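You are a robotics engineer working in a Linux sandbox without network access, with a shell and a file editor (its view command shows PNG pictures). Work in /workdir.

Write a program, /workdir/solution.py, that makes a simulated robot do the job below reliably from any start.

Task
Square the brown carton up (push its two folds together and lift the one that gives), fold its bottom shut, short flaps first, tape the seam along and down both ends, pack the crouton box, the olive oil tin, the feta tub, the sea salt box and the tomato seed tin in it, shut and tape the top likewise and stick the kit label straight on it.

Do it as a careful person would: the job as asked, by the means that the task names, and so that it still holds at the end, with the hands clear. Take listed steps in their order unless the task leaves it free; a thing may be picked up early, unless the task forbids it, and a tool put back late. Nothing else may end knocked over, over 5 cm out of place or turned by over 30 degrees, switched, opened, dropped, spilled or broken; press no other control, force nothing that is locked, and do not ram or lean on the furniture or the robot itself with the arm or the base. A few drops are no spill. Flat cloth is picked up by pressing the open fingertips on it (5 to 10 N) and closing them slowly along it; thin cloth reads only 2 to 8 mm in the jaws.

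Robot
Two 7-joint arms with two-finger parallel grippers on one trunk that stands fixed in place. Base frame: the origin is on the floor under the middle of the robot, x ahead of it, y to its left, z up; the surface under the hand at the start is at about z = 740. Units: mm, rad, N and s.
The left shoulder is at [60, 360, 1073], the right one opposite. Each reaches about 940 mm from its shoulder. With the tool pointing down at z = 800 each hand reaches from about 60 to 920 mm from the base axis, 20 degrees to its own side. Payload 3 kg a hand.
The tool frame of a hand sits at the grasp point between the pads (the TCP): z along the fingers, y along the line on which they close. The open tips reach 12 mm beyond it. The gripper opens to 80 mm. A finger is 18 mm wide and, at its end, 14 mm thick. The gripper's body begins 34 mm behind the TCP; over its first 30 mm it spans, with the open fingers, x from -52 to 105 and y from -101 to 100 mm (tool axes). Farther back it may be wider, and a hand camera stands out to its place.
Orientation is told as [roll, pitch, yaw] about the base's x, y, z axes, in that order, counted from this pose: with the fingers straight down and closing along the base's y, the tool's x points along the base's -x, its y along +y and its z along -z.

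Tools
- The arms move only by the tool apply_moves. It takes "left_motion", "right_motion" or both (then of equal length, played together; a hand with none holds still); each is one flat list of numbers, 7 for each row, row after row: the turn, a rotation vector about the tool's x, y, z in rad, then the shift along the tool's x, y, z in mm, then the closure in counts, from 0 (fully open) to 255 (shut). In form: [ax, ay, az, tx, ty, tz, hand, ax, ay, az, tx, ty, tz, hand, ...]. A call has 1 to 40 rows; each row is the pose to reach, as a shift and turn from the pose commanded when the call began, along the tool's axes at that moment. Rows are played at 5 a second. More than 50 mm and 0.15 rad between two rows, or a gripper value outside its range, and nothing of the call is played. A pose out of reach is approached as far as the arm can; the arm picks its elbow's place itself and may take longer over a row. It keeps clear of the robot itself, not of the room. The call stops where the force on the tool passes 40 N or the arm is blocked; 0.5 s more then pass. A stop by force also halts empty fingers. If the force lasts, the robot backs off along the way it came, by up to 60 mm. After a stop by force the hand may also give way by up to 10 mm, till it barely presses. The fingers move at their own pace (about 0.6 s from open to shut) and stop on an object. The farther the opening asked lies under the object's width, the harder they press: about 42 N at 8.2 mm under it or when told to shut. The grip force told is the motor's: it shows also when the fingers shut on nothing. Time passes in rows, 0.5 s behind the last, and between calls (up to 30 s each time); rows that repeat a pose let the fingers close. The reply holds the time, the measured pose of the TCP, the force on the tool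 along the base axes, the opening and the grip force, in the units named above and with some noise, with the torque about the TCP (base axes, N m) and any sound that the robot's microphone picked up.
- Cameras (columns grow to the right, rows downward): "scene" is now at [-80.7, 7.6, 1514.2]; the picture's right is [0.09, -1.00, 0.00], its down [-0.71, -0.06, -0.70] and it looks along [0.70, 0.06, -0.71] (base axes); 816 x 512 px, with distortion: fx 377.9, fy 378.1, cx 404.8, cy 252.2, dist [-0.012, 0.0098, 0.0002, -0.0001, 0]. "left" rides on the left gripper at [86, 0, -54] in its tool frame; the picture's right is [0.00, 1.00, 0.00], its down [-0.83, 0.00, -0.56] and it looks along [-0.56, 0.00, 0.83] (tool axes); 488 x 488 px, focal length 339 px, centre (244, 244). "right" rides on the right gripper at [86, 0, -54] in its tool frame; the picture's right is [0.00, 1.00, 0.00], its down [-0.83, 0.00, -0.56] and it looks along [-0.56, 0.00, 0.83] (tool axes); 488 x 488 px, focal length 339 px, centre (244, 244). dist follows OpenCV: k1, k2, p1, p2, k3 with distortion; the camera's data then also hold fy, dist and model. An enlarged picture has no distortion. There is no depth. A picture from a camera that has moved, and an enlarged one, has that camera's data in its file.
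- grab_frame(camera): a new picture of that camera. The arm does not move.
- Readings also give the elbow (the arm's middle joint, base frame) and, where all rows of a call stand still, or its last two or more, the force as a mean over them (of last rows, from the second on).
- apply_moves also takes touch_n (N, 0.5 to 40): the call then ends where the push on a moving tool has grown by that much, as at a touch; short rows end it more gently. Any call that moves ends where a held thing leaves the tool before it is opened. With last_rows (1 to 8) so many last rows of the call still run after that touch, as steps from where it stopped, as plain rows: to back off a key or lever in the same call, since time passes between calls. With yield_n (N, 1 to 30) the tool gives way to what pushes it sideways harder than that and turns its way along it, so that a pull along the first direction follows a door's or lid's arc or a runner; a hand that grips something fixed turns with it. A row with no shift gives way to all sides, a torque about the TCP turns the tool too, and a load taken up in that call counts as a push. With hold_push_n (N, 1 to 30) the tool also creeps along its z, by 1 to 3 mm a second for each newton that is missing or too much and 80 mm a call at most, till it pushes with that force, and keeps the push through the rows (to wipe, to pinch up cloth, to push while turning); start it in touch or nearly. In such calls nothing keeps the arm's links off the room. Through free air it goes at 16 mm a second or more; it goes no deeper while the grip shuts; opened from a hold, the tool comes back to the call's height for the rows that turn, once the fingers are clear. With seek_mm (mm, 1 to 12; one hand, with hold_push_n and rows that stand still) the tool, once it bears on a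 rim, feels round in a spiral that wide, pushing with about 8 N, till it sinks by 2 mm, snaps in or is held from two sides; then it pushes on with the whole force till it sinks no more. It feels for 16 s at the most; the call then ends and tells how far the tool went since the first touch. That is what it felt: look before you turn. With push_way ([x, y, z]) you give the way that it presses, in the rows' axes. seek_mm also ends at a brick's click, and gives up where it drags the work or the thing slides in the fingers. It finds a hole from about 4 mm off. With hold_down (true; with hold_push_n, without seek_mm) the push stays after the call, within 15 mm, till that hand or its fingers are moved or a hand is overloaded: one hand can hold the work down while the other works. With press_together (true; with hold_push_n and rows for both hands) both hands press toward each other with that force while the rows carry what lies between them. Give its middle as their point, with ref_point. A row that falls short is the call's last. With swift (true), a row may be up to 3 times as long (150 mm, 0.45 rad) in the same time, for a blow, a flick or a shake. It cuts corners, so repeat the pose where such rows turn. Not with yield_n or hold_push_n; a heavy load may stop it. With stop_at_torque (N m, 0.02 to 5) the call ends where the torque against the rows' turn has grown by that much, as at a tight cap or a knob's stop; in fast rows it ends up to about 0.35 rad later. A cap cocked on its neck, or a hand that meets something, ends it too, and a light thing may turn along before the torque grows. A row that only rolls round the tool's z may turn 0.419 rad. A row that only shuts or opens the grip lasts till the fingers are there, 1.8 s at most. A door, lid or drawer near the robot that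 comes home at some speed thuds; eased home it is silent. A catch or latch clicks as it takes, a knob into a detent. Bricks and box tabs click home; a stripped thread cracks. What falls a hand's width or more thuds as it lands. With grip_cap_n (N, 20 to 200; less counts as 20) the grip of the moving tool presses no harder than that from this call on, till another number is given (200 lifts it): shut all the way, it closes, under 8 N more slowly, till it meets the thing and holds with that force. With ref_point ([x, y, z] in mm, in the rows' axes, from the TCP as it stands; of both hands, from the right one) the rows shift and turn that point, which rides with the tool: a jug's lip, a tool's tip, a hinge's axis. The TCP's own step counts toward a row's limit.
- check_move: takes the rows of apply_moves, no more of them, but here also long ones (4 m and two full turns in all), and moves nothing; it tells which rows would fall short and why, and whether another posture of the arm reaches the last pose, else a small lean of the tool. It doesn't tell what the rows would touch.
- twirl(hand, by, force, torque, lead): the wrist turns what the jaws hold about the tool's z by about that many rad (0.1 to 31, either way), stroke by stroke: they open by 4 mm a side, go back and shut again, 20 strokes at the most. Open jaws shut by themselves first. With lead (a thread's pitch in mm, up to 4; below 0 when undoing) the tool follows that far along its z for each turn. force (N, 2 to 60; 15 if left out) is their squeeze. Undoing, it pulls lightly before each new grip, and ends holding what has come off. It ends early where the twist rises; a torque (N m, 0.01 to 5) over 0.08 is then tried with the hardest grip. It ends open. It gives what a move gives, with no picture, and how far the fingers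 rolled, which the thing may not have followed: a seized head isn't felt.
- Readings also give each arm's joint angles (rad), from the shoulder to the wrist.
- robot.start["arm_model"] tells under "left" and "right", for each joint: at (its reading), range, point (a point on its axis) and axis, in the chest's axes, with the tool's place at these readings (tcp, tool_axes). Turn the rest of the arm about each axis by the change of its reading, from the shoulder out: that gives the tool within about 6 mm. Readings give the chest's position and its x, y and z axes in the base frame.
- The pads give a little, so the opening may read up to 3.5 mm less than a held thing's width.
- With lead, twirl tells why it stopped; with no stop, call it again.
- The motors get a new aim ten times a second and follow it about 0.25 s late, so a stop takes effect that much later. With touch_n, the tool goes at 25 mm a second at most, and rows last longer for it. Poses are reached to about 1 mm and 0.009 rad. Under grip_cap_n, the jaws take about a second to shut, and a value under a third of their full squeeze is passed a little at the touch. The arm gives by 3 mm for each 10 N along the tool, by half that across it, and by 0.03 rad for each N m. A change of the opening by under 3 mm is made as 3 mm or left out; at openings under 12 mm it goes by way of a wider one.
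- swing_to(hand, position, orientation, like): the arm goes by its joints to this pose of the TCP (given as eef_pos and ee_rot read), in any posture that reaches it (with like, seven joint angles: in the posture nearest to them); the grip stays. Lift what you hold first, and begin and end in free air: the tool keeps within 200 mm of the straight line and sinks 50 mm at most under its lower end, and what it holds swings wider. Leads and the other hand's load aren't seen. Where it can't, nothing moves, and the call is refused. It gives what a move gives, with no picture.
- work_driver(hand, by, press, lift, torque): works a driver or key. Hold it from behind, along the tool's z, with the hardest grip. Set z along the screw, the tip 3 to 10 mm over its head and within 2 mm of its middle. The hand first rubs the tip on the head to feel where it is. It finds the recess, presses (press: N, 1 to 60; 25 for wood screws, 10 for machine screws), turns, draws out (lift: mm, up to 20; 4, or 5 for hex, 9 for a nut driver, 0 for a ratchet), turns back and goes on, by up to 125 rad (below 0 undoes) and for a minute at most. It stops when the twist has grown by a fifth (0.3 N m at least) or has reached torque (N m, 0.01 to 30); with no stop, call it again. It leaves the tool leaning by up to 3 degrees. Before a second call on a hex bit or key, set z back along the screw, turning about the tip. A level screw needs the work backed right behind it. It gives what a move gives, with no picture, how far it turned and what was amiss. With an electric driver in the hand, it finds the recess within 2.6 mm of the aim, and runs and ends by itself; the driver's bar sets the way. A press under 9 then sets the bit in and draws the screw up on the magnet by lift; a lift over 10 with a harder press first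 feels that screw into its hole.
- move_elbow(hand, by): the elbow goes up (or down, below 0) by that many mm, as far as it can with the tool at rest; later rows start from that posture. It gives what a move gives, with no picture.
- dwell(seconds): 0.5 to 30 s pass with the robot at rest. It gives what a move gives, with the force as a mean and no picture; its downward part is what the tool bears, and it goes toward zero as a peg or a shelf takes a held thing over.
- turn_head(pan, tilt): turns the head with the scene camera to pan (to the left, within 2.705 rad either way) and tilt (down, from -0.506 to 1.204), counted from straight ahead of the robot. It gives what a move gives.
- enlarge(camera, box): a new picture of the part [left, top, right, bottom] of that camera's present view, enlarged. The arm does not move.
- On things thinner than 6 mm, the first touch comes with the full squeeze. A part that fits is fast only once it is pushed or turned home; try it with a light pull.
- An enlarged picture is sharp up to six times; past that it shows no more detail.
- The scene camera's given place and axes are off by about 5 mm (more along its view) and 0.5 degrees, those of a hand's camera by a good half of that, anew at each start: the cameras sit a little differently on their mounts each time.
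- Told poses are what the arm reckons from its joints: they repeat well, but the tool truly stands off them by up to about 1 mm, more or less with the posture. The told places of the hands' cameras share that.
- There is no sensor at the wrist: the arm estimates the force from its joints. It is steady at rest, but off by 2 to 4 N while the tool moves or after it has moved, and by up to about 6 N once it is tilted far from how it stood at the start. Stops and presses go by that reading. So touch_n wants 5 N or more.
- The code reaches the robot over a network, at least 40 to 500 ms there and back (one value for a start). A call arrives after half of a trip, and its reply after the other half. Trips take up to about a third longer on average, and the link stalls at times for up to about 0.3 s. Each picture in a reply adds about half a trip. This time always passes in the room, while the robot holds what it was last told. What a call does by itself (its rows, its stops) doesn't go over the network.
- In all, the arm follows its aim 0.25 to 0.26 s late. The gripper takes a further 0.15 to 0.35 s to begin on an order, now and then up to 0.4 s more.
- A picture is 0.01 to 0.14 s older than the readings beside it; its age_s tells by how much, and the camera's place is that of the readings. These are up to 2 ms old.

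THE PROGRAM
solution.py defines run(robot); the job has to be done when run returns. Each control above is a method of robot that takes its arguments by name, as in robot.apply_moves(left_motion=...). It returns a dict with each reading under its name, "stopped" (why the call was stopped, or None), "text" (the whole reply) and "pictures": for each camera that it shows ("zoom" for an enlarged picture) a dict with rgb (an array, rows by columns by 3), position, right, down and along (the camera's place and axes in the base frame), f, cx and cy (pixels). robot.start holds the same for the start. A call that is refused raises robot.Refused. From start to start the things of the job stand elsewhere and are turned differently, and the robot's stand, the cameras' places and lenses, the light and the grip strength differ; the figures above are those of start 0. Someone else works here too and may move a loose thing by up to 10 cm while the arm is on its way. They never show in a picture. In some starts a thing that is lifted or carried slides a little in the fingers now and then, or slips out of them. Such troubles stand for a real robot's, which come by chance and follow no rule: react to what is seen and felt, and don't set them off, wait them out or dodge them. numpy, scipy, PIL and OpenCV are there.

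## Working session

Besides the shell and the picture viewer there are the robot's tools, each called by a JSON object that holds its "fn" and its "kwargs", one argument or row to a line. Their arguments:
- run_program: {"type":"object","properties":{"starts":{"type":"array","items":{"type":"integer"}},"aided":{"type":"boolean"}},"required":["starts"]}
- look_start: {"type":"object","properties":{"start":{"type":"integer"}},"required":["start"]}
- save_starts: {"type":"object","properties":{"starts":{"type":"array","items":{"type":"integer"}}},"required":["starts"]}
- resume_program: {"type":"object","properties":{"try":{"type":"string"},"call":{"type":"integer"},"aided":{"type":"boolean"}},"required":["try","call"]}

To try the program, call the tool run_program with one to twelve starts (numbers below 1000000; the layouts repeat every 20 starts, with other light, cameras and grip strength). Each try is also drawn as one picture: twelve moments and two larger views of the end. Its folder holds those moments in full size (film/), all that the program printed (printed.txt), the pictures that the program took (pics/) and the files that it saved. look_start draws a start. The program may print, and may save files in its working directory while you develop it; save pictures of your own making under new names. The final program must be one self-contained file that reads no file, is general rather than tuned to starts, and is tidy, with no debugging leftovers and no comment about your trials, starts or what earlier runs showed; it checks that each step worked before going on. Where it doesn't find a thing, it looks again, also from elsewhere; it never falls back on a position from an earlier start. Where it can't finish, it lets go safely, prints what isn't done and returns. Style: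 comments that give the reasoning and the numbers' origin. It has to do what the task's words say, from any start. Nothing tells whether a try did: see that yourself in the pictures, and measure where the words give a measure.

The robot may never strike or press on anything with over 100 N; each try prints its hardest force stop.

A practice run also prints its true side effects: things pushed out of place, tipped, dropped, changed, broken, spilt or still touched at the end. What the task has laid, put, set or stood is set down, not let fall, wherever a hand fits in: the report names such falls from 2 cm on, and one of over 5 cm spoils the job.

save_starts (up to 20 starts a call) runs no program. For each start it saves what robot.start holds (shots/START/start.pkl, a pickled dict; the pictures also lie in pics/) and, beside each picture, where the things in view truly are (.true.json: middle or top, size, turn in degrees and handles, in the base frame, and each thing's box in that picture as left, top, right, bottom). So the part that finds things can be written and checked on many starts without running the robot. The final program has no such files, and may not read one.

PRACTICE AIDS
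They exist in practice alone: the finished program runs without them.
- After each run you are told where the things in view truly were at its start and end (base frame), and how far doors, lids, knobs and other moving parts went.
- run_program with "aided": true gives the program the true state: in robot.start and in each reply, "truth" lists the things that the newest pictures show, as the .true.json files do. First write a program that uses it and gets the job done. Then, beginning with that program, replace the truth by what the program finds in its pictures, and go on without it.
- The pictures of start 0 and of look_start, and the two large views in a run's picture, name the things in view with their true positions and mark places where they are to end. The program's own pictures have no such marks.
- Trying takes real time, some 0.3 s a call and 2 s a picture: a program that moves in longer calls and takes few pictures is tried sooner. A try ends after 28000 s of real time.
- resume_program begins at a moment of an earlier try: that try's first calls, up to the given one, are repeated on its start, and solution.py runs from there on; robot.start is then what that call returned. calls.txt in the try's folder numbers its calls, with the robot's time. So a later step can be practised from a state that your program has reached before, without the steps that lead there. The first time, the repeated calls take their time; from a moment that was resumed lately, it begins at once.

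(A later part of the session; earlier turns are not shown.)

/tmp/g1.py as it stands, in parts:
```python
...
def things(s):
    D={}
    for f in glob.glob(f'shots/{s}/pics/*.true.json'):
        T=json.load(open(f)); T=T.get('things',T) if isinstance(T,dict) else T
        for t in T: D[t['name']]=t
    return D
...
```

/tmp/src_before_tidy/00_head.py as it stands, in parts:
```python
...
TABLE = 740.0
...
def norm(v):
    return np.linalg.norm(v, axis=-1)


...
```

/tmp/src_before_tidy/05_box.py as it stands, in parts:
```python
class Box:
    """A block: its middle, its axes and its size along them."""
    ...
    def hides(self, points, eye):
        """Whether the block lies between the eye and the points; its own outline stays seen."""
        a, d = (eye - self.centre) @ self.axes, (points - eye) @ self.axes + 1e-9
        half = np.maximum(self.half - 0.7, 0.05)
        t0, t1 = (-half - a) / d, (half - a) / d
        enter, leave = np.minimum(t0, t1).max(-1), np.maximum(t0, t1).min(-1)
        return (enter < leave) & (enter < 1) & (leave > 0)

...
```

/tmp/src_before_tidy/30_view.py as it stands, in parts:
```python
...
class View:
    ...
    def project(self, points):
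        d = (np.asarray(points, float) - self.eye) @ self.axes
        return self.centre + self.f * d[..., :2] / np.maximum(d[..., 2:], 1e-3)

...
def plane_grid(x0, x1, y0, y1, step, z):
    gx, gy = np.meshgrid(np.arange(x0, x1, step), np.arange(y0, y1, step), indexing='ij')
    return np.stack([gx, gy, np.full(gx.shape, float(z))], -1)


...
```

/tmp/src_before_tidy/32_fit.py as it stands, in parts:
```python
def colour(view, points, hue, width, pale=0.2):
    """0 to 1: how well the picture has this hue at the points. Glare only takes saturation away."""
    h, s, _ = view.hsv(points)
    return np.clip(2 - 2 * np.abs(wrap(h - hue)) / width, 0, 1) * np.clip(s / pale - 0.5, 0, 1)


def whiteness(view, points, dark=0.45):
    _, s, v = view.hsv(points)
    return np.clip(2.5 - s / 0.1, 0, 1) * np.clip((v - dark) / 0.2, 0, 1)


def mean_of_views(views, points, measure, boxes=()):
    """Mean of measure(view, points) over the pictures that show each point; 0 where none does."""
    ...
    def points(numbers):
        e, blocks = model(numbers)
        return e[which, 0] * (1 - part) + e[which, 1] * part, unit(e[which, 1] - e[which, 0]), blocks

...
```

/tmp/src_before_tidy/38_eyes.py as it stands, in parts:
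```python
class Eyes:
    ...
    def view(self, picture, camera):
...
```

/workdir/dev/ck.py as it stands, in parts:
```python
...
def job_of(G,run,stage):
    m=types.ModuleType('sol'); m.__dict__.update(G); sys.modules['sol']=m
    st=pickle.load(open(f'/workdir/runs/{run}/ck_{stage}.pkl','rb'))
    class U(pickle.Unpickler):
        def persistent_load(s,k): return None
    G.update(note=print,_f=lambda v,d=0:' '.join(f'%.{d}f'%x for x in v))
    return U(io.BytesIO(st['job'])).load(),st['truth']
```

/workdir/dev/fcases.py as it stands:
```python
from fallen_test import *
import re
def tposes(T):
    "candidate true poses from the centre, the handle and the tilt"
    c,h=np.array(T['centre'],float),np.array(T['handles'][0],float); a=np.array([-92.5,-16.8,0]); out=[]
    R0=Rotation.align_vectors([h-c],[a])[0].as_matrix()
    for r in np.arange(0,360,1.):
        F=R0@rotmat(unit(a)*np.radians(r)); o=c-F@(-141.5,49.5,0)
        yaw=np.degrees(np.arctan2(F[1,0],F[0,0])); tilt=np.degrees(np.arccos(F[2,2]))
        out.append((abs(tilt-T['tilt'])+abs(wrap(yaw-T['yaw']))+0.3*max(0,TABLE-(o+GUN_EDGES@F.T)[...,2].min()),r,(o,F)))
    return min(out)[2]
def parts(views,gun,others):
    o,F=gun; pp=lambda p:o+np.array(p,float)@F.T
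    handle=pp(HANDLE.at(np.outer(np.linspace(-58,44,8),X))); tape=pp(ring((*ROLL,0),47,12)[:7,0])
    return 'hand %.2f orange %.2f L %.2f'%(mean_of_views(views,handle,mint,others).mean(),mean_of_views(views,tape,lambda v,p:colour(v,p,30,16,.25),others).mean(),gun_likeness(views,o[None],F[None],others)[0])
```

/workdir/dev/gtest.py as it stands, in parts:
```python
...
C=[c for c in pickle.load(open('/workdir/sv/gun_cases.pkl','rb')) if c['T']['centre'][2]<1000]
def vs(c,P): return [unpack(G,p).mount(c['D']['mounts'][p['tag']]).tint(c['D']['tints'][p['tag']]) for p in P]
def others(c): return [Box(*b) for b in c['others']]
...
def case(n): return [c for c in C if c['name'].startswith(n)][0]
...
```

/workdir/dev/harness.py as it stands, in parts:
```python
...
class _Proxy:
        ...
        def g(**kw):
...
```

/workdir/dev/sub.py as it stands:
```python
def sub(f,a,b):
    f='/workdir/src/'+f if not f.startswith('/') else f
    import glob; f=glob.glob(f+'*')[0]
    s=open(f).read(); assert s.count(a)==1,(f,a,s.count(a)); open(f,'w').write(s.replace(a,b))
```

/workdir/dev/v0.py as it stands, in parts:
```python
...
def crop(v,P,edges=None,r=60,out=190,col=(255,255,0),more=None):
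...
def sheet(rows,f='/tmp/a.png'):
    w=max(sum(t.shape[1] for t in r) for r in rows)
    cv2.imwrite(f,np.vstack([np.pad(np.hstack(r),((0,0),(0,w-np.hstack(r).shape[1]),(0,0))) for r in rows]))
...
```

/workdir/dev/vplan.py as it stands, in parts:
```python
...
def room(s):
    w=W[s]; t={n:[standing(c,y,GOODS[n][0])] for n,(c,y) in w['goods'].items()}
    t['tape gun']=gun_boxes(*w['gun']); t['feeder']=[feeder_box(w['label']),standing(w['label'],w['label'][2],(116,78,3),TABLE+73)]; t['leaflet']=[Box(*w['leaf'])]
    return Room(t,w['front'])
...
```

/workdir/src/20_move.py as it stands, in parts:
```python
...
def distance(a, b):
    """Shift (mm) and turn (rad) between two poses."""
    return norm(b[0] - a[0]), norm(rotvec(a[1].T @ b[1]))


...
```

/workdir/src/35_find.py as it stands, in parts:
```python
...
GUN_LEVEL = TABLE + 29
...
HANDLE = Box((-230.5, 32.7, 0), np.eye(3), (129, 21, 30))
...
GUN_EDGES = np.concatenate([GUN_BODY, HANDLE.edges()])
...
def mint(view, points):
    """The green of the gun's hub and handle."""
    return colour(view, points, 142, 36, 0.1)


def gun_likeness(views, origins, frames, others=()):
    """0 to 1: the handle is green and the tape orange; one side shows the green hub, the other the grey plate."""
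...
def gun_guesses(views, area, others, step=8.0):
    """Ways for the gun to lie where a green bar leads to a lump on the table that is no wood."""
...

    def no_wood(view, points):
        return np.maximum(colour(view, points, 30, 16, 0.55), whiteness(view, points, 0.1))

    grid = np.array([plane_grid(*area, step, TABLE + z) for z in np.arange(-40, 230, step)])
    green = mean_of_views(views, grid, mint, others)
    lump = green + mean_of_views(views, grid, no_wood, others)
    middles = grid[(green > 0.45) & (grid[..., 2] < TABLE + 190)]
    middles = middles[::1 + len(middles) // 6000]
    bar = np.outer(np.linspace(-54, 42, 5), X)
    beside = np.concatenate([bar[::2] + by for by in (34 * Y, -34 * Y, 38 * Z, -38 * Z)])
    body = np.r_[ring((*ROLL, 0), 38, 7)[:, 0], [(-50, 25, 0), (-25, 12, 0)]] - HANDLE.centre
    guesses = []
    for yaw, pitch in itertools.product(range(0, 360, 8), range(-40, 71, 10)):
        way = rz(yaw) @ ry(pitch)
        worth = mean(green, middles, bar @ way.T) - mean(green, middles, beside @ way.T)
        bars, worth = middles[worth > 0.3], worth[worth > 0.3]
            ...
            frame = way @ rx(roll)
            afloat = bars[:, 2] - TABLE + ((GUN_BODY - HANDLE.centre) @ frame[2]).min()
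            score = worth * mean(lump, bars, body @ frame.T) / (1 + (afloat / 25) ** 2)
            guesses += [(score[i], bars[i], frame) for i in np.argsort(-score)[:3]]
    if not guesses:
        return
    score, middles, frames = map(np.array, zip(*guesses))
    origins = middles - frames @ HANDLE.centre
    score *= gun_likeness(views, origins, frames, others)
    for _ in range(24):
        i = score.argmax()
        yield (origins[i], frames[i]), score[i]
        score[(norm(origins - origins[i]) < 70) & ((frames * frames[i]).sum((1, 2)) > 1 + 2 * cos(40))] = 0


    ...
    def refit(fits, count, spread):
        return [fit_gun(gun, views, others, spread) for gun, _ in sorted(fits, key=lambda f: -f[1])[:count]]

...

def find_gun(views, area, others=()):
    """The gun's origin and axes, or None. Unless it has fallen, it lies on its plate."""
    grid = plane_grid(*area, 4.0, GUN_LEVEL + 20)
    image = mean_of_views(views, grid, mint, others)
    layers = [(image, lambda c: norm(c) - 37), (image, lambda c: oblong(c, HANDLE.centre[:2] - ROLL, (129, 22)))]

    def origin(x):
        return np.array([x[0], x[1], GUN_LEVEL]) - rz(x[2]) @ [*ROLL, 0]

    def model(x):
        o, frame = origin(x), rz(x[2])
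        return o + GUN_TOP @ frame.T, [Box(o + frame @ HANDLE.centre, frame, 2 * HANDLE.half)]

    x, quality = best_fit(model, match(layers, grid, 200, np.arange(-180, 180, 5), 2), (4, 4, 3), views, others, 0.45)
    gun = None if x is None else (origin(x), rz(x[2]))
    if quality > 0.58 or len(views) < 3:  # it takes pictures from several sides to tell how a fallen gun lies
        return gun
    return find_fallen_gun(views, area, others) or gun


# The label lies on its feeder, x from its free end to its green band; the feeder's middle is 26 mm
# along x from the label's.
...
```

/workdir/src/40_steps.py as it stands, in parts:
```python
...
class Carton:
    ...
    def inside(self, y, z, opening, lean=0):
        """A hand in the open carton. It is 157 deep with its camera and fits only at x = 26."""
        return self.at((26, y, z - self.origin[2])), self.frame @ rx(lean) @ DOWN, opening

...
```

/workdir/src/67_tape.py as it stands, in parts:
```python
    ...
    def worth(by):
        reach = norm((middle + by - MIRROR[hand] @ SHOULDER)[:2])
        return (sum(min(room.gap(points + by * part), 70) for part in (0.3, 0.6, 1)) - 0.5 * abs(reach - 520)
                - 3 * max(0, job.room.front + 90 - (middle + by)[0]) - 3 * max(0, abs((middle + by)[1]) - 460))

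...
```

View /tmp/a.png

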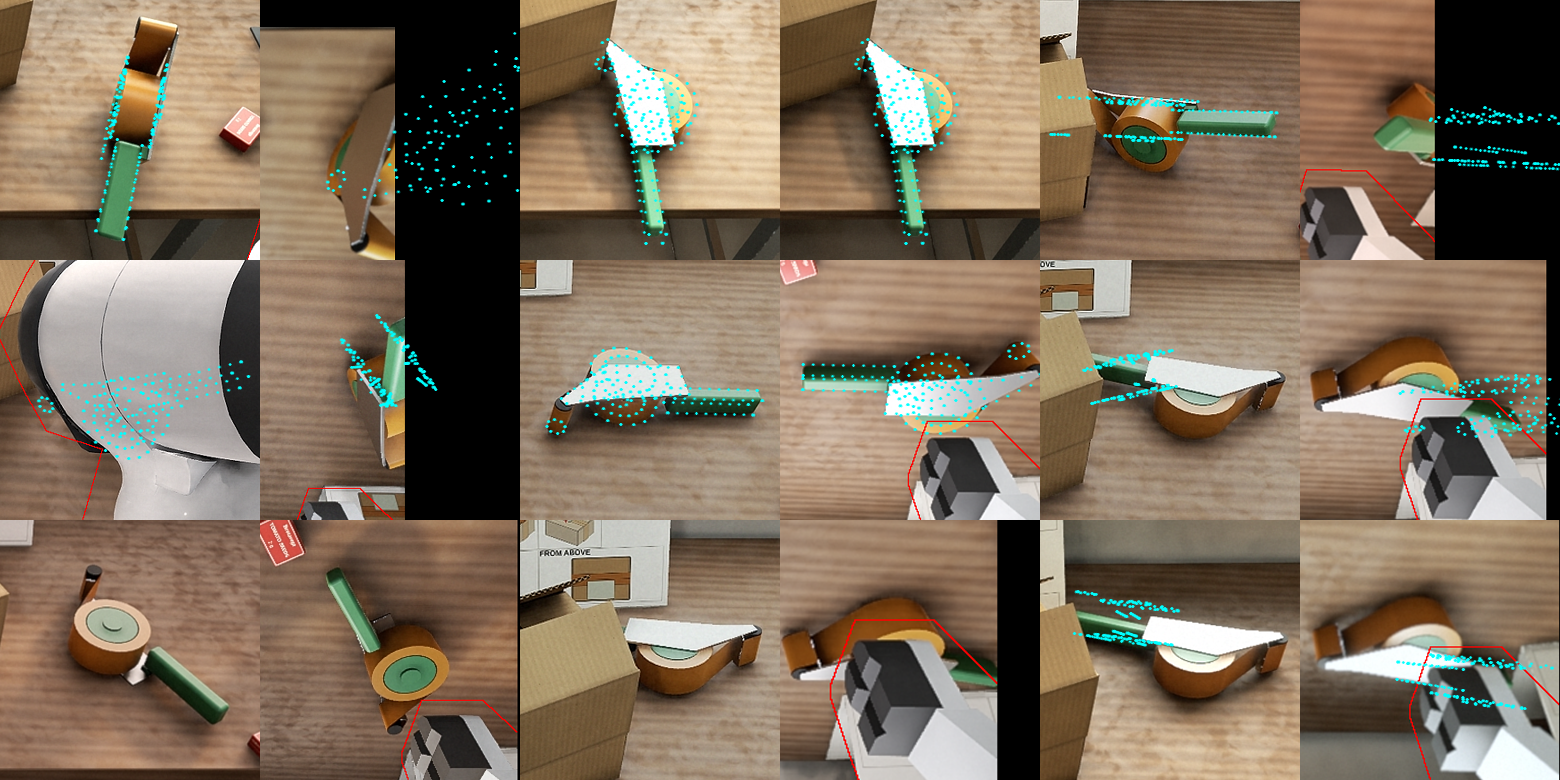

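```bash
cd /workdir && cat src/20_move.py && grep -n "def easiest" -A22 src/*.py | cut -d- -f3- | cut -c1-130; grep -n "def margin" -A18 src/*.py | cut -d- -f3- ; grep -n "def view_from" -A10 src/*.py | cut -d- -f3-; grep -n "def hand_for" -A6 src/*.py | cut -d- -f3-; grep -n "find_again" src/*.py
```

```text
# ---------------------------------------------------------------------------------------------
# Moving

FAST, SLOW, CREEP = 45, 11, 3  # mm a row. A knock rises by about 5 N for each mm a row.
NO_LOAD = np.zeros((0, 4))


class Stopped(Exception):
    """A move did not get to its end."""


def shifted(step, by, opening=None):
    return step[0] + by, step[1], step[2] if opening is None else opening


def back(step, by, opening=None):
    """The step drawn back along the fingers."""
    return shifted(step, -by * step[1][:, 2], opening)


def between(a, b, part):
    return a[0] + (b[0] - a[0]) * part, a[1] @ rotmat(rotvec(a[1].T @ b[1]) * part), b[2]


def distance(a, b):
    """Shift (mm) and turn (rad) between two poses."""
    return norm(b[0] - a[0]), norm(rotvec(a[1].T @ b[1]))


def filled(paths, pace, turning=None):
    """Paths of equal length with steps put in, so that none is longer than the pace."""
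    turning = turning or min(0.14, max(0.05, pace / 130))
    out = [[p[0]] for p in paths]
    for i in range(1, len(paths[0])):
        n = max(int(np.ceil(max(s / pace, t / turning, 1e-3))) for s, t in (distance(p[i - 1], p[i]) for p in paths))
        for o, p in zip(out, paths):
            o += [between(p[i - 1], p[i], k / n) for k in range(1, n + 1)]
    return out


class Arms:
    """Keeps each hand's aim, as rows are counted from it, and the last readings."""

    def __init__(self, robot):
        self.robot, self.reading = robot, robot.start
        self.aim = {h: (*self.pose(h), 80) for h in HANDS}
        self.load = {h: NO_LOAD for h in HANDS}
        self.width = {}  # the opening with which a hand took what it holds
        self.heard = ''

    def pose(self, hand):
        turned = Rotation.from_euler('xyz', self.reading[hand + '_ee_rot']).as_matrix()
        return np.array(self.reading[hand + '_eef_pos'], float), turned @ DOWN

    def joints(self, hand):
        return np.array(self.reading[hand + '_joint angles'], float)

    def force(self, hand):
        return np.array(self.reading[hand + '_ft_force'], float)

    def opening(self, hand):
        return self.reading[hand + '_opening']

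    def balls(self, hand):
        return all_balls(self.joints(hand), hand, self.load[hand])

    def anchor(self, *hands):
        """Count from where a free hand really is; that takes out its sag and its lag."""
        for h in hands:
            self.aim[h] = (*self.pose(h), self.aim[h][2])

    def take(self, reply):
        self.reading = reply
        self.heard += ' '.join(t for t in reply['text'].split('\n') if t.startswith('heard'))

    def trouble(self):
        """Why the last call was stopped, or None. A thing can also slip out between two calls."""
        empty = [h for h, width in self.width.items() if self.opening(h) < width - 8]
        return f'({empty[0]} hand): the held thing left the tool' if empty else self.reading['stopped']

    def rows(self, hand, steps):
        p0, r0, _ = self.aim[hand]
        return [float(v) for p, r, opening in steps
                for v in (*rotvec(r0.T @ r), *(r0.T @ (p - p0)), round(255 * (1 - opening / 80)))]

    def move(self, pace=SLOW, rest=1, touch=None, cap=None, **paths):
        """Take one hand or both through their steps. With touch, tells whether a touch ended it."""
        hands = list(paths)
        steps = filled([[self.aim[h]] + list(paths[h]) for h in hands], pace)
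        steps = [s[1:] + s[-1:] * rest for s in steps]
        options = {k: v for k, v in (('touch_n', touch), ('grip_cap_n', cap)) if v}
        for i in range(0, len(steps[0]), 40):
            part = {h: s[i:i + 40] for h, s in zip(hands, steps)}
            self.take(self.robot.apply_moves(**{h + '_motion': self.rows(h, s) for h, s in part.items()}, **options))
            self.aim.update({h: s[-1] for h, s in part.items()})
            why = self.trouble()
            if not why and any(np.greater(distance(self.pose(h), self.aim[h]), (16, 0.12)).any() for h in hands):
                why = 'out of reach'
            if why:
                self.anchor(*hands)
                if touch and 'as much as was asked' in why:
                    return True
                raise Stopped(why)
        return False

    def jaws(self, cap=None, rest=3, **openings):
        for last in (False, True):  # the jolt of jaws that meet a thing can stop the call
            try:
                return self.move(rest=rest, cap=cap, **{h: [shifted(self.aim[h], 0, o)] for h, o in openings.items()})
            except Stopped as why:
                if last or 'passed its limit' not in str(why):
                    raise

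    def press(self, force, reach, rest=None, **ways):
        """Feel forward, each hand along its way, till it pushes with the force; False if none is met.

        The arms give by about 0.3 mm for each newton. rest: the forces that were read in free air.
        """
        rest, gone = rest or {h: self.force(h) for h in ways}, dict.fromkeys(ways, 0.0)
        for _ in range(25):
            lack = {h: force + (self.force(h) - rest[h]) @ way for h, way in ways.items()}
            if all(-0.5 * force < miss < 0.15 * force for miss in lack.values()):
                return True
            if max(gone.values()) > reach:
                break
            step = {h: np.clip(0.28 * miss, -3, 3) for h, miss in lack.items()}
            gone = {h: gone[h] + step[h] for h in ways}
            try:
                self.move(CREEP, **{h: [shifted(self.aim[h], step[h] * way)] for h, way in ways.items()})
            except Stopped as why:  # a fingertip's edge can jolt as it meets a thing; that leaves no load behind
                if 'passed its limit' not in str(why) or any(norm(self.force(h) - rest[h]) > 10 for h in ways):
                    raise
        return False

    def nudge(self, pace=SLOW, **shifts):
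        self.move(pace, **{h: [shifted(self.aim[h], by)] for h, by in shifts.items()})

    def ease(self, pace=SLOW, **paths):
        """Move in free air as far as it goes: the steps need not be reached."""
        for hand, path in paths.items():
            try:
                self.move(pace, **{hand: path})
            except Stopped as why:
                if 'left the tool' in str(why):
                    raise

    def lift(self, level, *hands):
        self.ease(FAST, **{h: [shifted(self.aim[h], Z * (level - self.aim[h][0][2]))] for h in hands
                           if self.aim[h][0][2] < level})

    def swing(self, hand, goal):
        """Go to a posture. swing_to takes only ways on which the tool goes nearly straight, so go in legs.

        Nor does it fold the elbow as far as plain rows do; there they take over.
        """
        at = self.joints(hand)
        todo = list(np.linspace(at, goal, int(np.abs(goal - at).max() / 0.9) + 2)[1:])
        while todo:
            p, r = tool_pose(todo[0], hand)
            try:
                self.take(self.robot.swing_to(hand=hand, position=p.tolist(), like=todo[0].tolist(),
                                              orientation=Rotation.from_matrix(r @ DOWN).as_euler('xyz').tolist()))
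            except self.robot.Refused:
                if np.abs(todo[0] - at).max() > 0.2:
                    todo.insert(0, (at + todo[0]) / 2)
                    continue
                if max(at[3], todo[0][3]) < 2.8:
                    return False
                self.ease(25, **{hand: [(p, r, self.aim[hand][2])]})
            self.anchor(hand)
            if self.trouble():
                raise Stopped(self.trouble())
            at = todo.pop(0)
        return True

    def travel(self, hand, path, boxes, alone, aside):
        """Go to the path's first step, round the blocks, in a posture that suits the whole path.

        alone: the other arm stays where it is while this one is on the path.
        aside: the elbow is to be no further in than the shoulder, so that the head sees past it.
        """
        other = self.balls(OTHER[hand])
        q, margin, _ = follow(filled([path], 60, 0.25)[0], hand, boxes, other if alone else None)
        if margin.max(initial=-1) < -0.2:
            raise Stopped(f'no posture of the {hand} arm fits')

        def gap(q):
            return ball_gap(*all_balls(q, hand, self.load[hand]), boxes, other)

        worth = posture_worth(q, np.minimum(margin, gap(q) / 50 + 0.1))
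        if aside:
            worth -= 0.005 * np.maximum(0, arm_balls(q, 'right')[:, 3:5, 1].mean(1) - SHOULDER[1])
        goal = q[(worth - 0.04 * norm(q - self.joints(hand))).argmax()]
        for need in (30, 55, 80, 15):  # where the robot refuses a way, it wants more room from itself
            way = route(self.joints(hand), goal, gap, need)
            if way and all(self.swing(hand, corner) for corner in way[1:]):
                break
        else:
            if norm(self.joints(hand) - goal) > 0.5:
                raise Stopped(f'no free way for the {hand} arm')
        self.move(**{hand: [path[0]]})
        self.anchor(hand)
src/55_goods.py:23:def easiest(hand, options, blocks):
    """Of several paths, the one with most room for the hand and most freedom for the arm."""
    def worth(path):
        freedom = margin(blocks, **{hand: [shifted(path[0], 70 * Z)] + path})
        return min(gap_to(blocks, *path), 14) + np.interp(freedom, (-1, 0, 0.4), (-150, 0, 10))

    return max(options, key=worth)


def draw_out(job, name):
    """Slide one of the goods to where the hand has room to grasp it. If it is hemmed in, a neighbour goes first."""
    def slid(*without):
        """Where it would go without these things, and whether it could be grasped there."""
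        goal = job.round_about(name, *without).for_good(box, hand, job.clutter, sliding=True)
        return goal, graspable(goal, job.blocks(name, *without))

    box, hand = job.seen[name], hand_for(job.seen[name])
    goal, helps = slid()
    if not helps:
        others = GOODS.keys() & job.room.things.keys() - {name}
        for other in sorted(others, key=lambda n: norm(job.seen[n].centre - box.centre)):
            if graspable(job.seen[other], job.blocks(other)) and slid(other)[1]:
                return job.attempt(set_aside, other, skin(standing(box.centre, 0, (260, 260, 1))))
src/45_plan.py:26:def margin(boxes=(), other=None, **paths):
    """The least margin of the arms along their paths, each in its best posture."""
    return min(follow(filled([path], 80, 0.3)[0], hand, boxes, other)[1].max(initial=-1)
               for hand, path in paths.items())


def erecting_margin(flat, tube):
    """Opening the tube and standing it on end are one long way; on the whole of it a joint may get to its limit."""
    way = erecting(flat, tube)
    return min(margin(**pair(way[:4])), margin(**pair(way[4:])), margin(**pair(way)) + 0.15)


def taping_margin(c):
    """The margin of the arms in taping. It is least where they cross, as the tape goes down the left end."""
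    run = [placed(GUN_GRIP, *c.gun(*way)) for way in TAPE_WAY]
    first, worst, _ = follow(filled([run], 80, 0.3)[0], 'right')
    if worst.max(initial=-1) < 0:
        return -1
    crossing = follow(filled([run[:7]], 80, 0.3)[0], 'right')[2][posture_worth(first, worst).argmax()]

src/45_plan.py:190:        def margin_at(p):
            there = Carton(p[:2], p[2], bottom_up)
            return min(taping_margin(there), margin(**{h: there.folding(SIDE[h]) for h in HANDS}),
                       turning_margin(p, landing, height) if bottom_up else packing_margin(there))

        # The arms have most freedom with the carton about here.
        cost = norm((places - (595, -10, 22)) * (0.25, 0.2, 1.5)) + self.overhang(places, (2 * FLANK, 2 * END))
        choice = self.choose(places, cost, carton_zone(bottom_up, height), margin_at, *more)
        if not bottom_up:  # what is set aside must leave room for the hand beside the carton
            choice.zone = skin(standing(choice.place, choice.place[2], (2 * FLANK + 140, 2 * END + 140, 1)))
        return choice

    def for_turning(self, start=None):
        """The grip's height; the places from and to which the carton is turned over, and where it is then packed."""
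        packing, options = self.for_work(False), []
        room = self.without(*packing.hinder)
        places = np.r_[[packing.place], grid_of(range(410, 691, 20), range(-160, 161, 20), range(-10, 36, 5))]
        way = norm((places - packing.place) * (1, 1, 2))
        cost = 0.2 * way + 40 * (way > 0) + self.overhang(places, (2 * FLANK, 2 * END))
src/40_steps.py:146:    def view_from(self, side):
        """A hand over one end, its camera looking down into the carton."""
        return self.step((np.array([0, side * 190, 165.0]), leaning(side, 0), 80))

    def short_flap_grip(self, side, opening, up=0):
        """Jaws from above over a short flap, 30 mm down it."""
        return self.step((np.array([0, side * (END - CARD / 2), 69 + up]), rz(self.skew) @ DOWN, opening))

    def straddle(self, side, angle, radius, opening, roll=0, gap=0, out=0, up=0):
        """A hand at one end, its jaws astride the near long flap's side edge.

src/55_goods.py:19:def hand_for(box):
    return 'left' if box.centre[1] > -60 else 'right'


def easiest(hand, options, blocks):
    """Of several paths, the one with most room for the hand and most freedom for the arm."""
    def worth(path):
src/50_job.py:128:    def find_again(self, name, views=()):
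src/50_job.py:142:                self.find_again(name)
src/55_goods.py:75:            job.find_again(name)
src/67_tape.py:18:        job.find_again('tape gun', views)
src/67_tape.py:175:            job.find_again('tape gun')
```

```bash
cd /workdir && cat > /tmp/e.py <<'E'
from sub import sub
sub('35_', '''    middles = grid[(green > 0.45) & (grid[..., 2] < TABLE + 190)]
    middles = middles[::1 + len(middles) // 6000]
''', '''    middles = grid[(green > 0.45) & (grid[..., 2] < TABLE + 190)]
    for box in others:  # the label and the oil tin have green of their own
        middles = middles[box.distance(middles) > 20 * (norm(box.half) < 110) - 10]
    middles = middles[::1 + len(middles) // 4000]
''')
sub('35_', '''def find_fallen_gun(views, area, others=()):
    """The origin and axes of a gun that may lie on its edge or its back, or lean on something; and the fit's worth."""''',
'''def find_fallen_gun(views, area, others=()):
    """The origin and axes of a gun that may lie on its edge or its back, or lean on something; or None."""''')
sub('35_', "refit(gun_guesses(views, np.add(area, (-60, 150, 0, 0)), others), 24, (7, 7, 6, 9, 4, 4))  # up to the wall", "refit(gun_guesses(views, area, others), 24, (7, 7, 6, 9, 4, 4))")
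E
./py /tmp/e.py; cat > /tmp/t5.py <<'E'
from gtest import *
def g1(i):
    c=C[i]; V=vs(c,c['P']); o=others(c); out=[]
    for n in range(5,len(V)+1,2):
        W=V[:3]+V[n-2:n]; T=W[-1].info['truth']['green tape gun']; t=time.time()
        gs=list(gun_guesses(W,(160,1050,-760,760),o)); d=[norm((g[0]+g[1]@(-141.5,49.5,0)-T['centre'])[:2]) for g,_ in gs]
        far=max([s for (g,s),e in zip(gs,d) if e>250],default=0)
        out.append('%.2f/%.0f(%.2f)'%(gs[0][1],d[0],far) if gs else '-')
        if gs and d[0]<130: break
    return c['name']+' '+' '.join(out)+' %.0fs'%(time.time()-t)
with mp.Pool(2) as p: R=p.map(g1,range(len(C)),1)
for i in range(0,len(R),3): print(' | '.join(R[i:i+3]))
E
OMP_NUM_THREADS=1 ./py /tmp/t5.py
```

```text
105s112c232 0.73/52(0.53) 12s | 105s112c256 0.47/34(0.47) 13s | 105s112c302 0.65/3(0.52) 11s
105s112c331 0.53/1006(0.53) 12s | 106s0c181 0.81/56(0.46) 12s | 106s1c181 0.88/115(0.00) 12s
106s1c239 0.74/67(0.00) 11s | 106s11c232 0.89/16(0.40) 12s | 106s11c295 0.84/70(0.43) 11s
106s2c178 0.61/74(0.46) 12s | 106s2c209 0.63/59(0.48) 12s | 106s2c238 0.85/71(0.46) 12s
106s2c302 0.61/36(0.48) 12s | 106s2c333 0.68/32(0.48) 12s | 106s3c192 0.66/95(0.45) 12s
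106s3c249 0.77/10(0.42) 11s | 106s3c279 0.72/62(0.43) 12s | 106s4c185 0.74/63(0.55) 11s
106s4c246 0.61/84(0.51) 12s | 106s4c310 0.64/64(0.58) 12s | 107s0c181 1.00/196(0.00) 12s
107s0c204 0.79/26(0.48) 12s | 107s0c275 0.95/26(0.00) 12s | 107s0c345 1.13/106(0.00) 12s
107s1c187 0.65/84(0.00) 11s | 107s1c227 0.77/23(0.00) 11s | 107s1c263 0.60/160(0.00) 0.53/102(0.30) 11s
107s11c182 0.60/336(0.60) 0.57/93(0.55) 11s | 107s12c162 0.78/95(0.49) 11s | 107s12c222 0.71/70(0.38) 11s
107s12c260 0.51/69(0.44) 12s | 107s12c289 0.61/13(0.42) 12s | 107s12c315 0.76/3(0.42) 13s
107s12c379 1.09/145(0.00) 12s | 107s12c410 0.80/9(0.46) 13s | 107s12c472 0.66/37(0.45) 12s
107s12c501 0.74/11(0.45) 13s | 107s13c177 0.87/13(0.00) 12s | 107s13c244 0.62/11(0.32) 12s
107s13c274 0.63/67(0.00) 12s | 107s13c302 0.72/71(0.00) 11s | 107s13c360 0.72/9(0.00) 12s
107s13c395 0.65/27(0.32) 12s | 107s2c224 0.60/11(0.45) 13s | 107s2c254 0.78/72(0.50) 12s
107s2c289 0.71/53(0.43) 12s | 107s2c347 0.71/7(0.45) 12s | 107s2c409 0.71/89(0.48) 12s
107s2c447 0.80/53(0.50) 12s | 107s3c196 0.94/86(0.00) 12s | 107s5c159 0.73/97(0.00) 12s
107s5c219 0.60/105(0.33) 11s | 107s5c246 0.54/136(0.31) 11s | 107s5c271 0.75/92(0.35) 11s
107s5c302 0.76/89(0.00) 12s | 107s5c331 0.71/53(0.00) 12s | 107s5c390 0.66/91(0.00) 12s
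107s5c419 0.81/107(0.00) 12s
```

```bash
cd /workdir && cat > /tmp/e.py <<'E'
from sub import sub
sub('35_', '''    def no_wood(view, points):
        return np.maximum(colour(view, points, 30, 16, 0.55), whiteness(view, points, 0.1))

    grid = np.array([plane_grid(*area, step, TABLE + z) for z in np.arange(-40, 230, step)])
    green = mean_of_views(views, grid, mint, others)
    lump = green + mean_of_views(views, grid, no_wood, others)
    middles = grid[(green > 0.45) & (grid[..., 2] < TABLE + 190)]
    for box in others:  # the label and the oil tin have green of their own
        middles = middles[box.distance(middles) > 20 * (norm(box.half) < 110) - 10]
''', '''    def no_wood(view, points):
        return np.maximum(colour(view, points, 30, 16, 0.55), whiteness(view, points, 0.1))

    def unknown_green(view, points):
        """The label and the oil tin have green of their own; so none counts with a small thing behind it."""
        looks = mint(view, points)
        for box in (Box(b.centre, b.axes, 2 * b.half + 16) for b in others if norm(b.half) < 110):
            looks[looks > 0] *= ~box.hides(3 * points[looks > 0] - 2 * view.eye, view.eye)
        return looks

    grid = np.array([plane_grid(*area, step, TABLE + z) for z in np.arange(-40, 230, step)])
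    green = mean_of_views(views, grid, unknown_green, others)
    lump = np.minimum(1, green + mean_of_views(views, grid, no_wood, others))
    middles = grid[(green > 0.45) & (grid[..., 2] < TABLE + 190)]
''')
sub('35_', '''    score *= gun_likeness(views, origins, frames, others)
''', '''    score *= gun_likeness(views, origins, frames, others) / (1 + ((middles[:, 2] - GUN_LEVEL) / 200) ** 2)
''')
s=open('/workdir/src/35_find.py').read()
a=s.index('def find_gun(views'); b=s.index('# The label lies on its feeder')
print(s[a:b][-520:])
E
./py /tmp/e.py; OMP_NUM_THREADS=1 ./py /tmp/t5.py; grep -n "def find_gun(" -A20 final_v100.py.bak | tail -8
```

```text
, 0]

    def model(x):
        o, frame = origin(x), rz(x[2])
        return o + GUN_TOP @ frame.T, [Box(o + frame @ HANDLE.centre, frame, 2 * HANDLE.half)]

    x, quality = best_fit(model, match(layers, grid, 200, np.arange(-180, 180, 5), 2), (4, 4, 3), views, others, 0.45)
    gun = None if x is None else (origin(x), rz(x[2]))
    if quality > 0.58 or len(views) < 3:  # it takes pictures from several sides to tell how a fallen gun lies
        return gun
    return find_fallen_gun(views, area, others) or gun



105s112c232 0.61/54(0.00) 12s | 105s112c256 0.47/45(0.40) 12s | 105s112c302 0.57/9(0.40) 11s
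105s112c331 0.41/984(0.41) 11s | 106s0c181 0.56/4(0.38) 11s | 106s1c181 0.66/4(0.00) 11s
106s1c239 0.72/4(0.00) 11s | 106s11c232 0.46/25(0.34) 11s | 106s11c295 0.57/40(0.33) 12s
106s2c178 0.61/4(0.39) 11s | 106s2c209 0.46/67(0.40) 12s | 106s2c238 0.47/3(0.39) 11s
106s2c302 0.62/32(0.36) 12s | 106s2c333 0.59/34(0.39) 11s | 106s3c192 0.58/4(0.39) 12s
106s3c249 0.71/14(0.39) 12s | 106s3c279 0.50/58(0.37) 13s | 106s4c185 0.46/10(0.38) 14s
106s4c246 0.46/7(0.39) 13s | 106s4c310 0.46/10(0.39) 14s | 107s0c181 0.76/19(0.00) 12s
107s0c204 0.59/27(0.38) 12s | 107s0c275 0.78/26(0.00) 12s | 107s0c345 0.76/23(0.00) 11s
107s1c187 0.61/26(0.00) 10s | 107s1c227 0.73/8(0.00) 11s | 107s1c263 0.39/101(0.00) 13s
107s11c182 0.45/328(0.45) 0.46/112(0.36) 13s | 107s12c162 0.57/52(0.39) 13s | 107s12c222 0.55/30(0.36) 13s
107s12c260 0.47/9(0.38) 13s | 107s12c289 0.52/13(0.37) 13s | 107s12c315 0.63/3(0.36) 14s
107s12c379 0.71/30(0.37) 13s | 107s12c410 0.72/9(0.36) 14s | 107s12c472 0.63/10(0.35) 13s
107s12c501 0.70/11(0.36) 12s | 107s13c177 0.70/13(0.00) 13s | 107s13c244 0.60/11(0.19) 13s
107s13c274 0.47/14(0.00) 13s | 107s13c302 0.39/10(0.00) 13s | 107s13c360 0.55/2(0.00) 12s
107s13c395 0.58/27(0.21) 13s | 107s2c224 0.60/11(0.37) 13s | 107s2c254 0.50/5(0.38) 13s
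107s2c289 0.55/7(0.37) 13s | 107s2c347 0.56/7(0.39) 13s | 107s2c409 0.58/44(0.36) 13s
107s2c447 0.68/35(0.00) 12s | 107s3c196 0.65/23(0.00) 13s | 107s5c159 0.65/10(0.00) 12s
107s5c219 0.47/12(0.26) 12s | 107s5c246 0.50/34(0.23) 11s | 107s5c271 0.47/92(0.22) 12s
107s5c302 0.50/83(0.00) 12s | 107s5c331 0.54/16(0.00) 12s | 107s5c390 0.56/65(0.00) 12s
107s5c419 0.68/6(0.00) 12s
1037-    x, quality = best_fit(model, match(layers, grid, 200, np.arange(-180, 180, 5), 2), (4, 4, 3), views, others, 0.45)
1038-    gun = None if x is None else (origin(x), rz(x[2]))
1039-    if quality > 0.58 or len(views) < 3:  # it takes pictures from several sides to tell how a fallen gun lies
1040-        return gun
1041-    return find_fallen_gun(views, area, others) or gun
1042-
1043-
1044-# The label lies on its feeder, x from its free end to its green band; the feeder's middle is 26 mm
```

```bash
cd /workdir && cat > /tmp/t6.py <<'E'
from gtest import *
def job_(n):
    c=case(n); V=vs(c,c['P'][:5]); o=others(c); T=V[-1].info['truth']['green tape gun']
    gs=list(gun_guesses(V,(160,1050,-760,760),o)); g,s=[(g,s) for g,s in gs if norm((g[0]+g[1]@(-141.5,49.5,0)-T['centre'])[:2])>250][0]
    P=g[0]+g[1]@HANDLE.centre; print(n,P.round(),s)
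    W=[v for v in V if v.inside(v.project(P))][-2:]
    return ([crop(v,P,g[0]+GUN_EDGES@g[1].T,200,260) for v in W]*2)[:2]
with mp.Pool(2) as p: R=p.map(job_,['105s112c331','107s11c182','106s4c185','107s5c219'],1)
sheet([R[0]+R[1],R[2]+R[3]])
E
OMP_NUM_THREADS=1 ./py /tmp/t6.py
```

```text
107s11c182 [1040. -400.  852.] 0.44896917294723543
107s5c219 [528. 656. 756.] 0.2622041402665581
```

View /tmp/a.png

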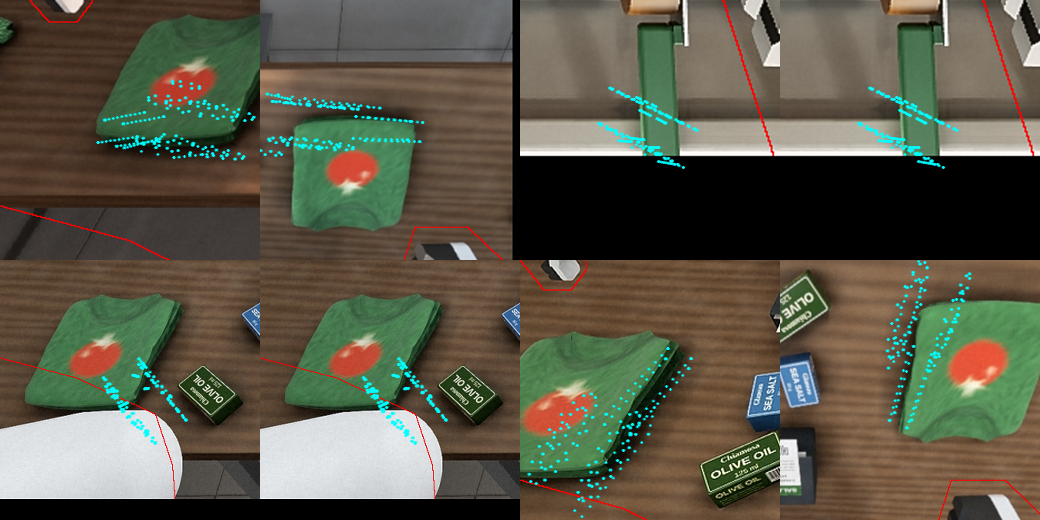

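```bash
cd /workdir && cat > /tmp/t7.py <<'E'
from fcases import *
for run in ('107_start11','105_start112','107_start5','107_start3','107_start1'):
    job,_=job_of(G,run,'tape_bottom'); L=job.room.things.get('leaflet'); print(run,round(job.room.front),L and L[0].centre.round())
E
./py /tmp/t7.py; grep -n "class Room" -A32 src/45_plan.py; grep -n "def hides" -A12 src/05_box.py
```

```text
107_start11 238 [818.  -9. 847.]
105_start112 435 [1018.  -60.  847.]
107_start5 334 [831. 117. 847.]
107_start3 285 [875.  20. 847.]
107_start1 285 [829.  42. 847.]
88:class Room:
89-    """What stands on the table, as lists of blocks by name, and the choice of places between it."""
90-
91-    def __init__(self, things, front):
92-        self.things, self.front = things, front
93-
94-    def without(self, *names):
95-        return Room({name: boxes for name, boxes in self.things.items() if name not in names}, self.front)
96-
97-    def blocks(self):
98-        return [box for boxes in self.things.values() for box in boxes]
99-
100-    def gap(self, points):
101-        return min(box.distance(points).min() for box in self.blocks())
102-
103-    def crowding(self, points, places, need=ROOM_NEEDED):
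104-        """For each thing, by how much it is too near to the points at each of the places."""
105-        short = {}
106-        for name, boxes in self.things.items():
107-            gap = np.full(len(places), float(need))
108-            for box in boxes:
109-                low = points[points[:, 2] < box.corners()[:, 2].max() + need]
110-                if len(low):
111-                    close = np.flatnonzero(norm(places[:, :2] - box.centre[:2])
112-                                           < norm(low[:, :2]).max() + norm(box.half) + need)
113-                    for i in np.array_split(close, len(close) // 100 + 1):
114-                        gap[i] = np.minimum(gap[i], box.distance(spread_out(low, places[i])).min(1, initial=need))
115-            short[name] = need - gap
116-        return short
117-
118-    def sweeping(self, size, start, places):
119-        """Like crowding, for a block that is slid to the places. It may stay as near as it lies now."""
120-        rim = skin(standing((0, 0), 0, size))
25:    def hides(self, points, eye):
26-        """Whether the block lies between the eye and the points; its own outline stays seen."""
27-        a, d = (eye - self.centre) @ self.axes, (points - eye) @ self.axes + 1e-9
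28-        half = np.maximum(self.half - 0.7, 0.05)
29-        t0, t1 = (-half - a) / d, (half - a) / d
30-        enter, leave = np.minimum(t0, t1).max(-1), np.maximum(t0, t1).min(-1)
31-        return (enter < leave) & (enter < 1) & (leave > 0)
32-
33-    def edges(self, foot=True):
34-        """The edges as pairs of ends; without those that stand on the table unless foot."""
35-        ends = [(a, b) for a, b in itertools.combinations(self.CORNERS, 2)
36-                if np.abs(a - b).sum() == 2 and (foot or a[2] + b[2] > -2)]
37-        return self.at(np.array(ends) * self.half)
```

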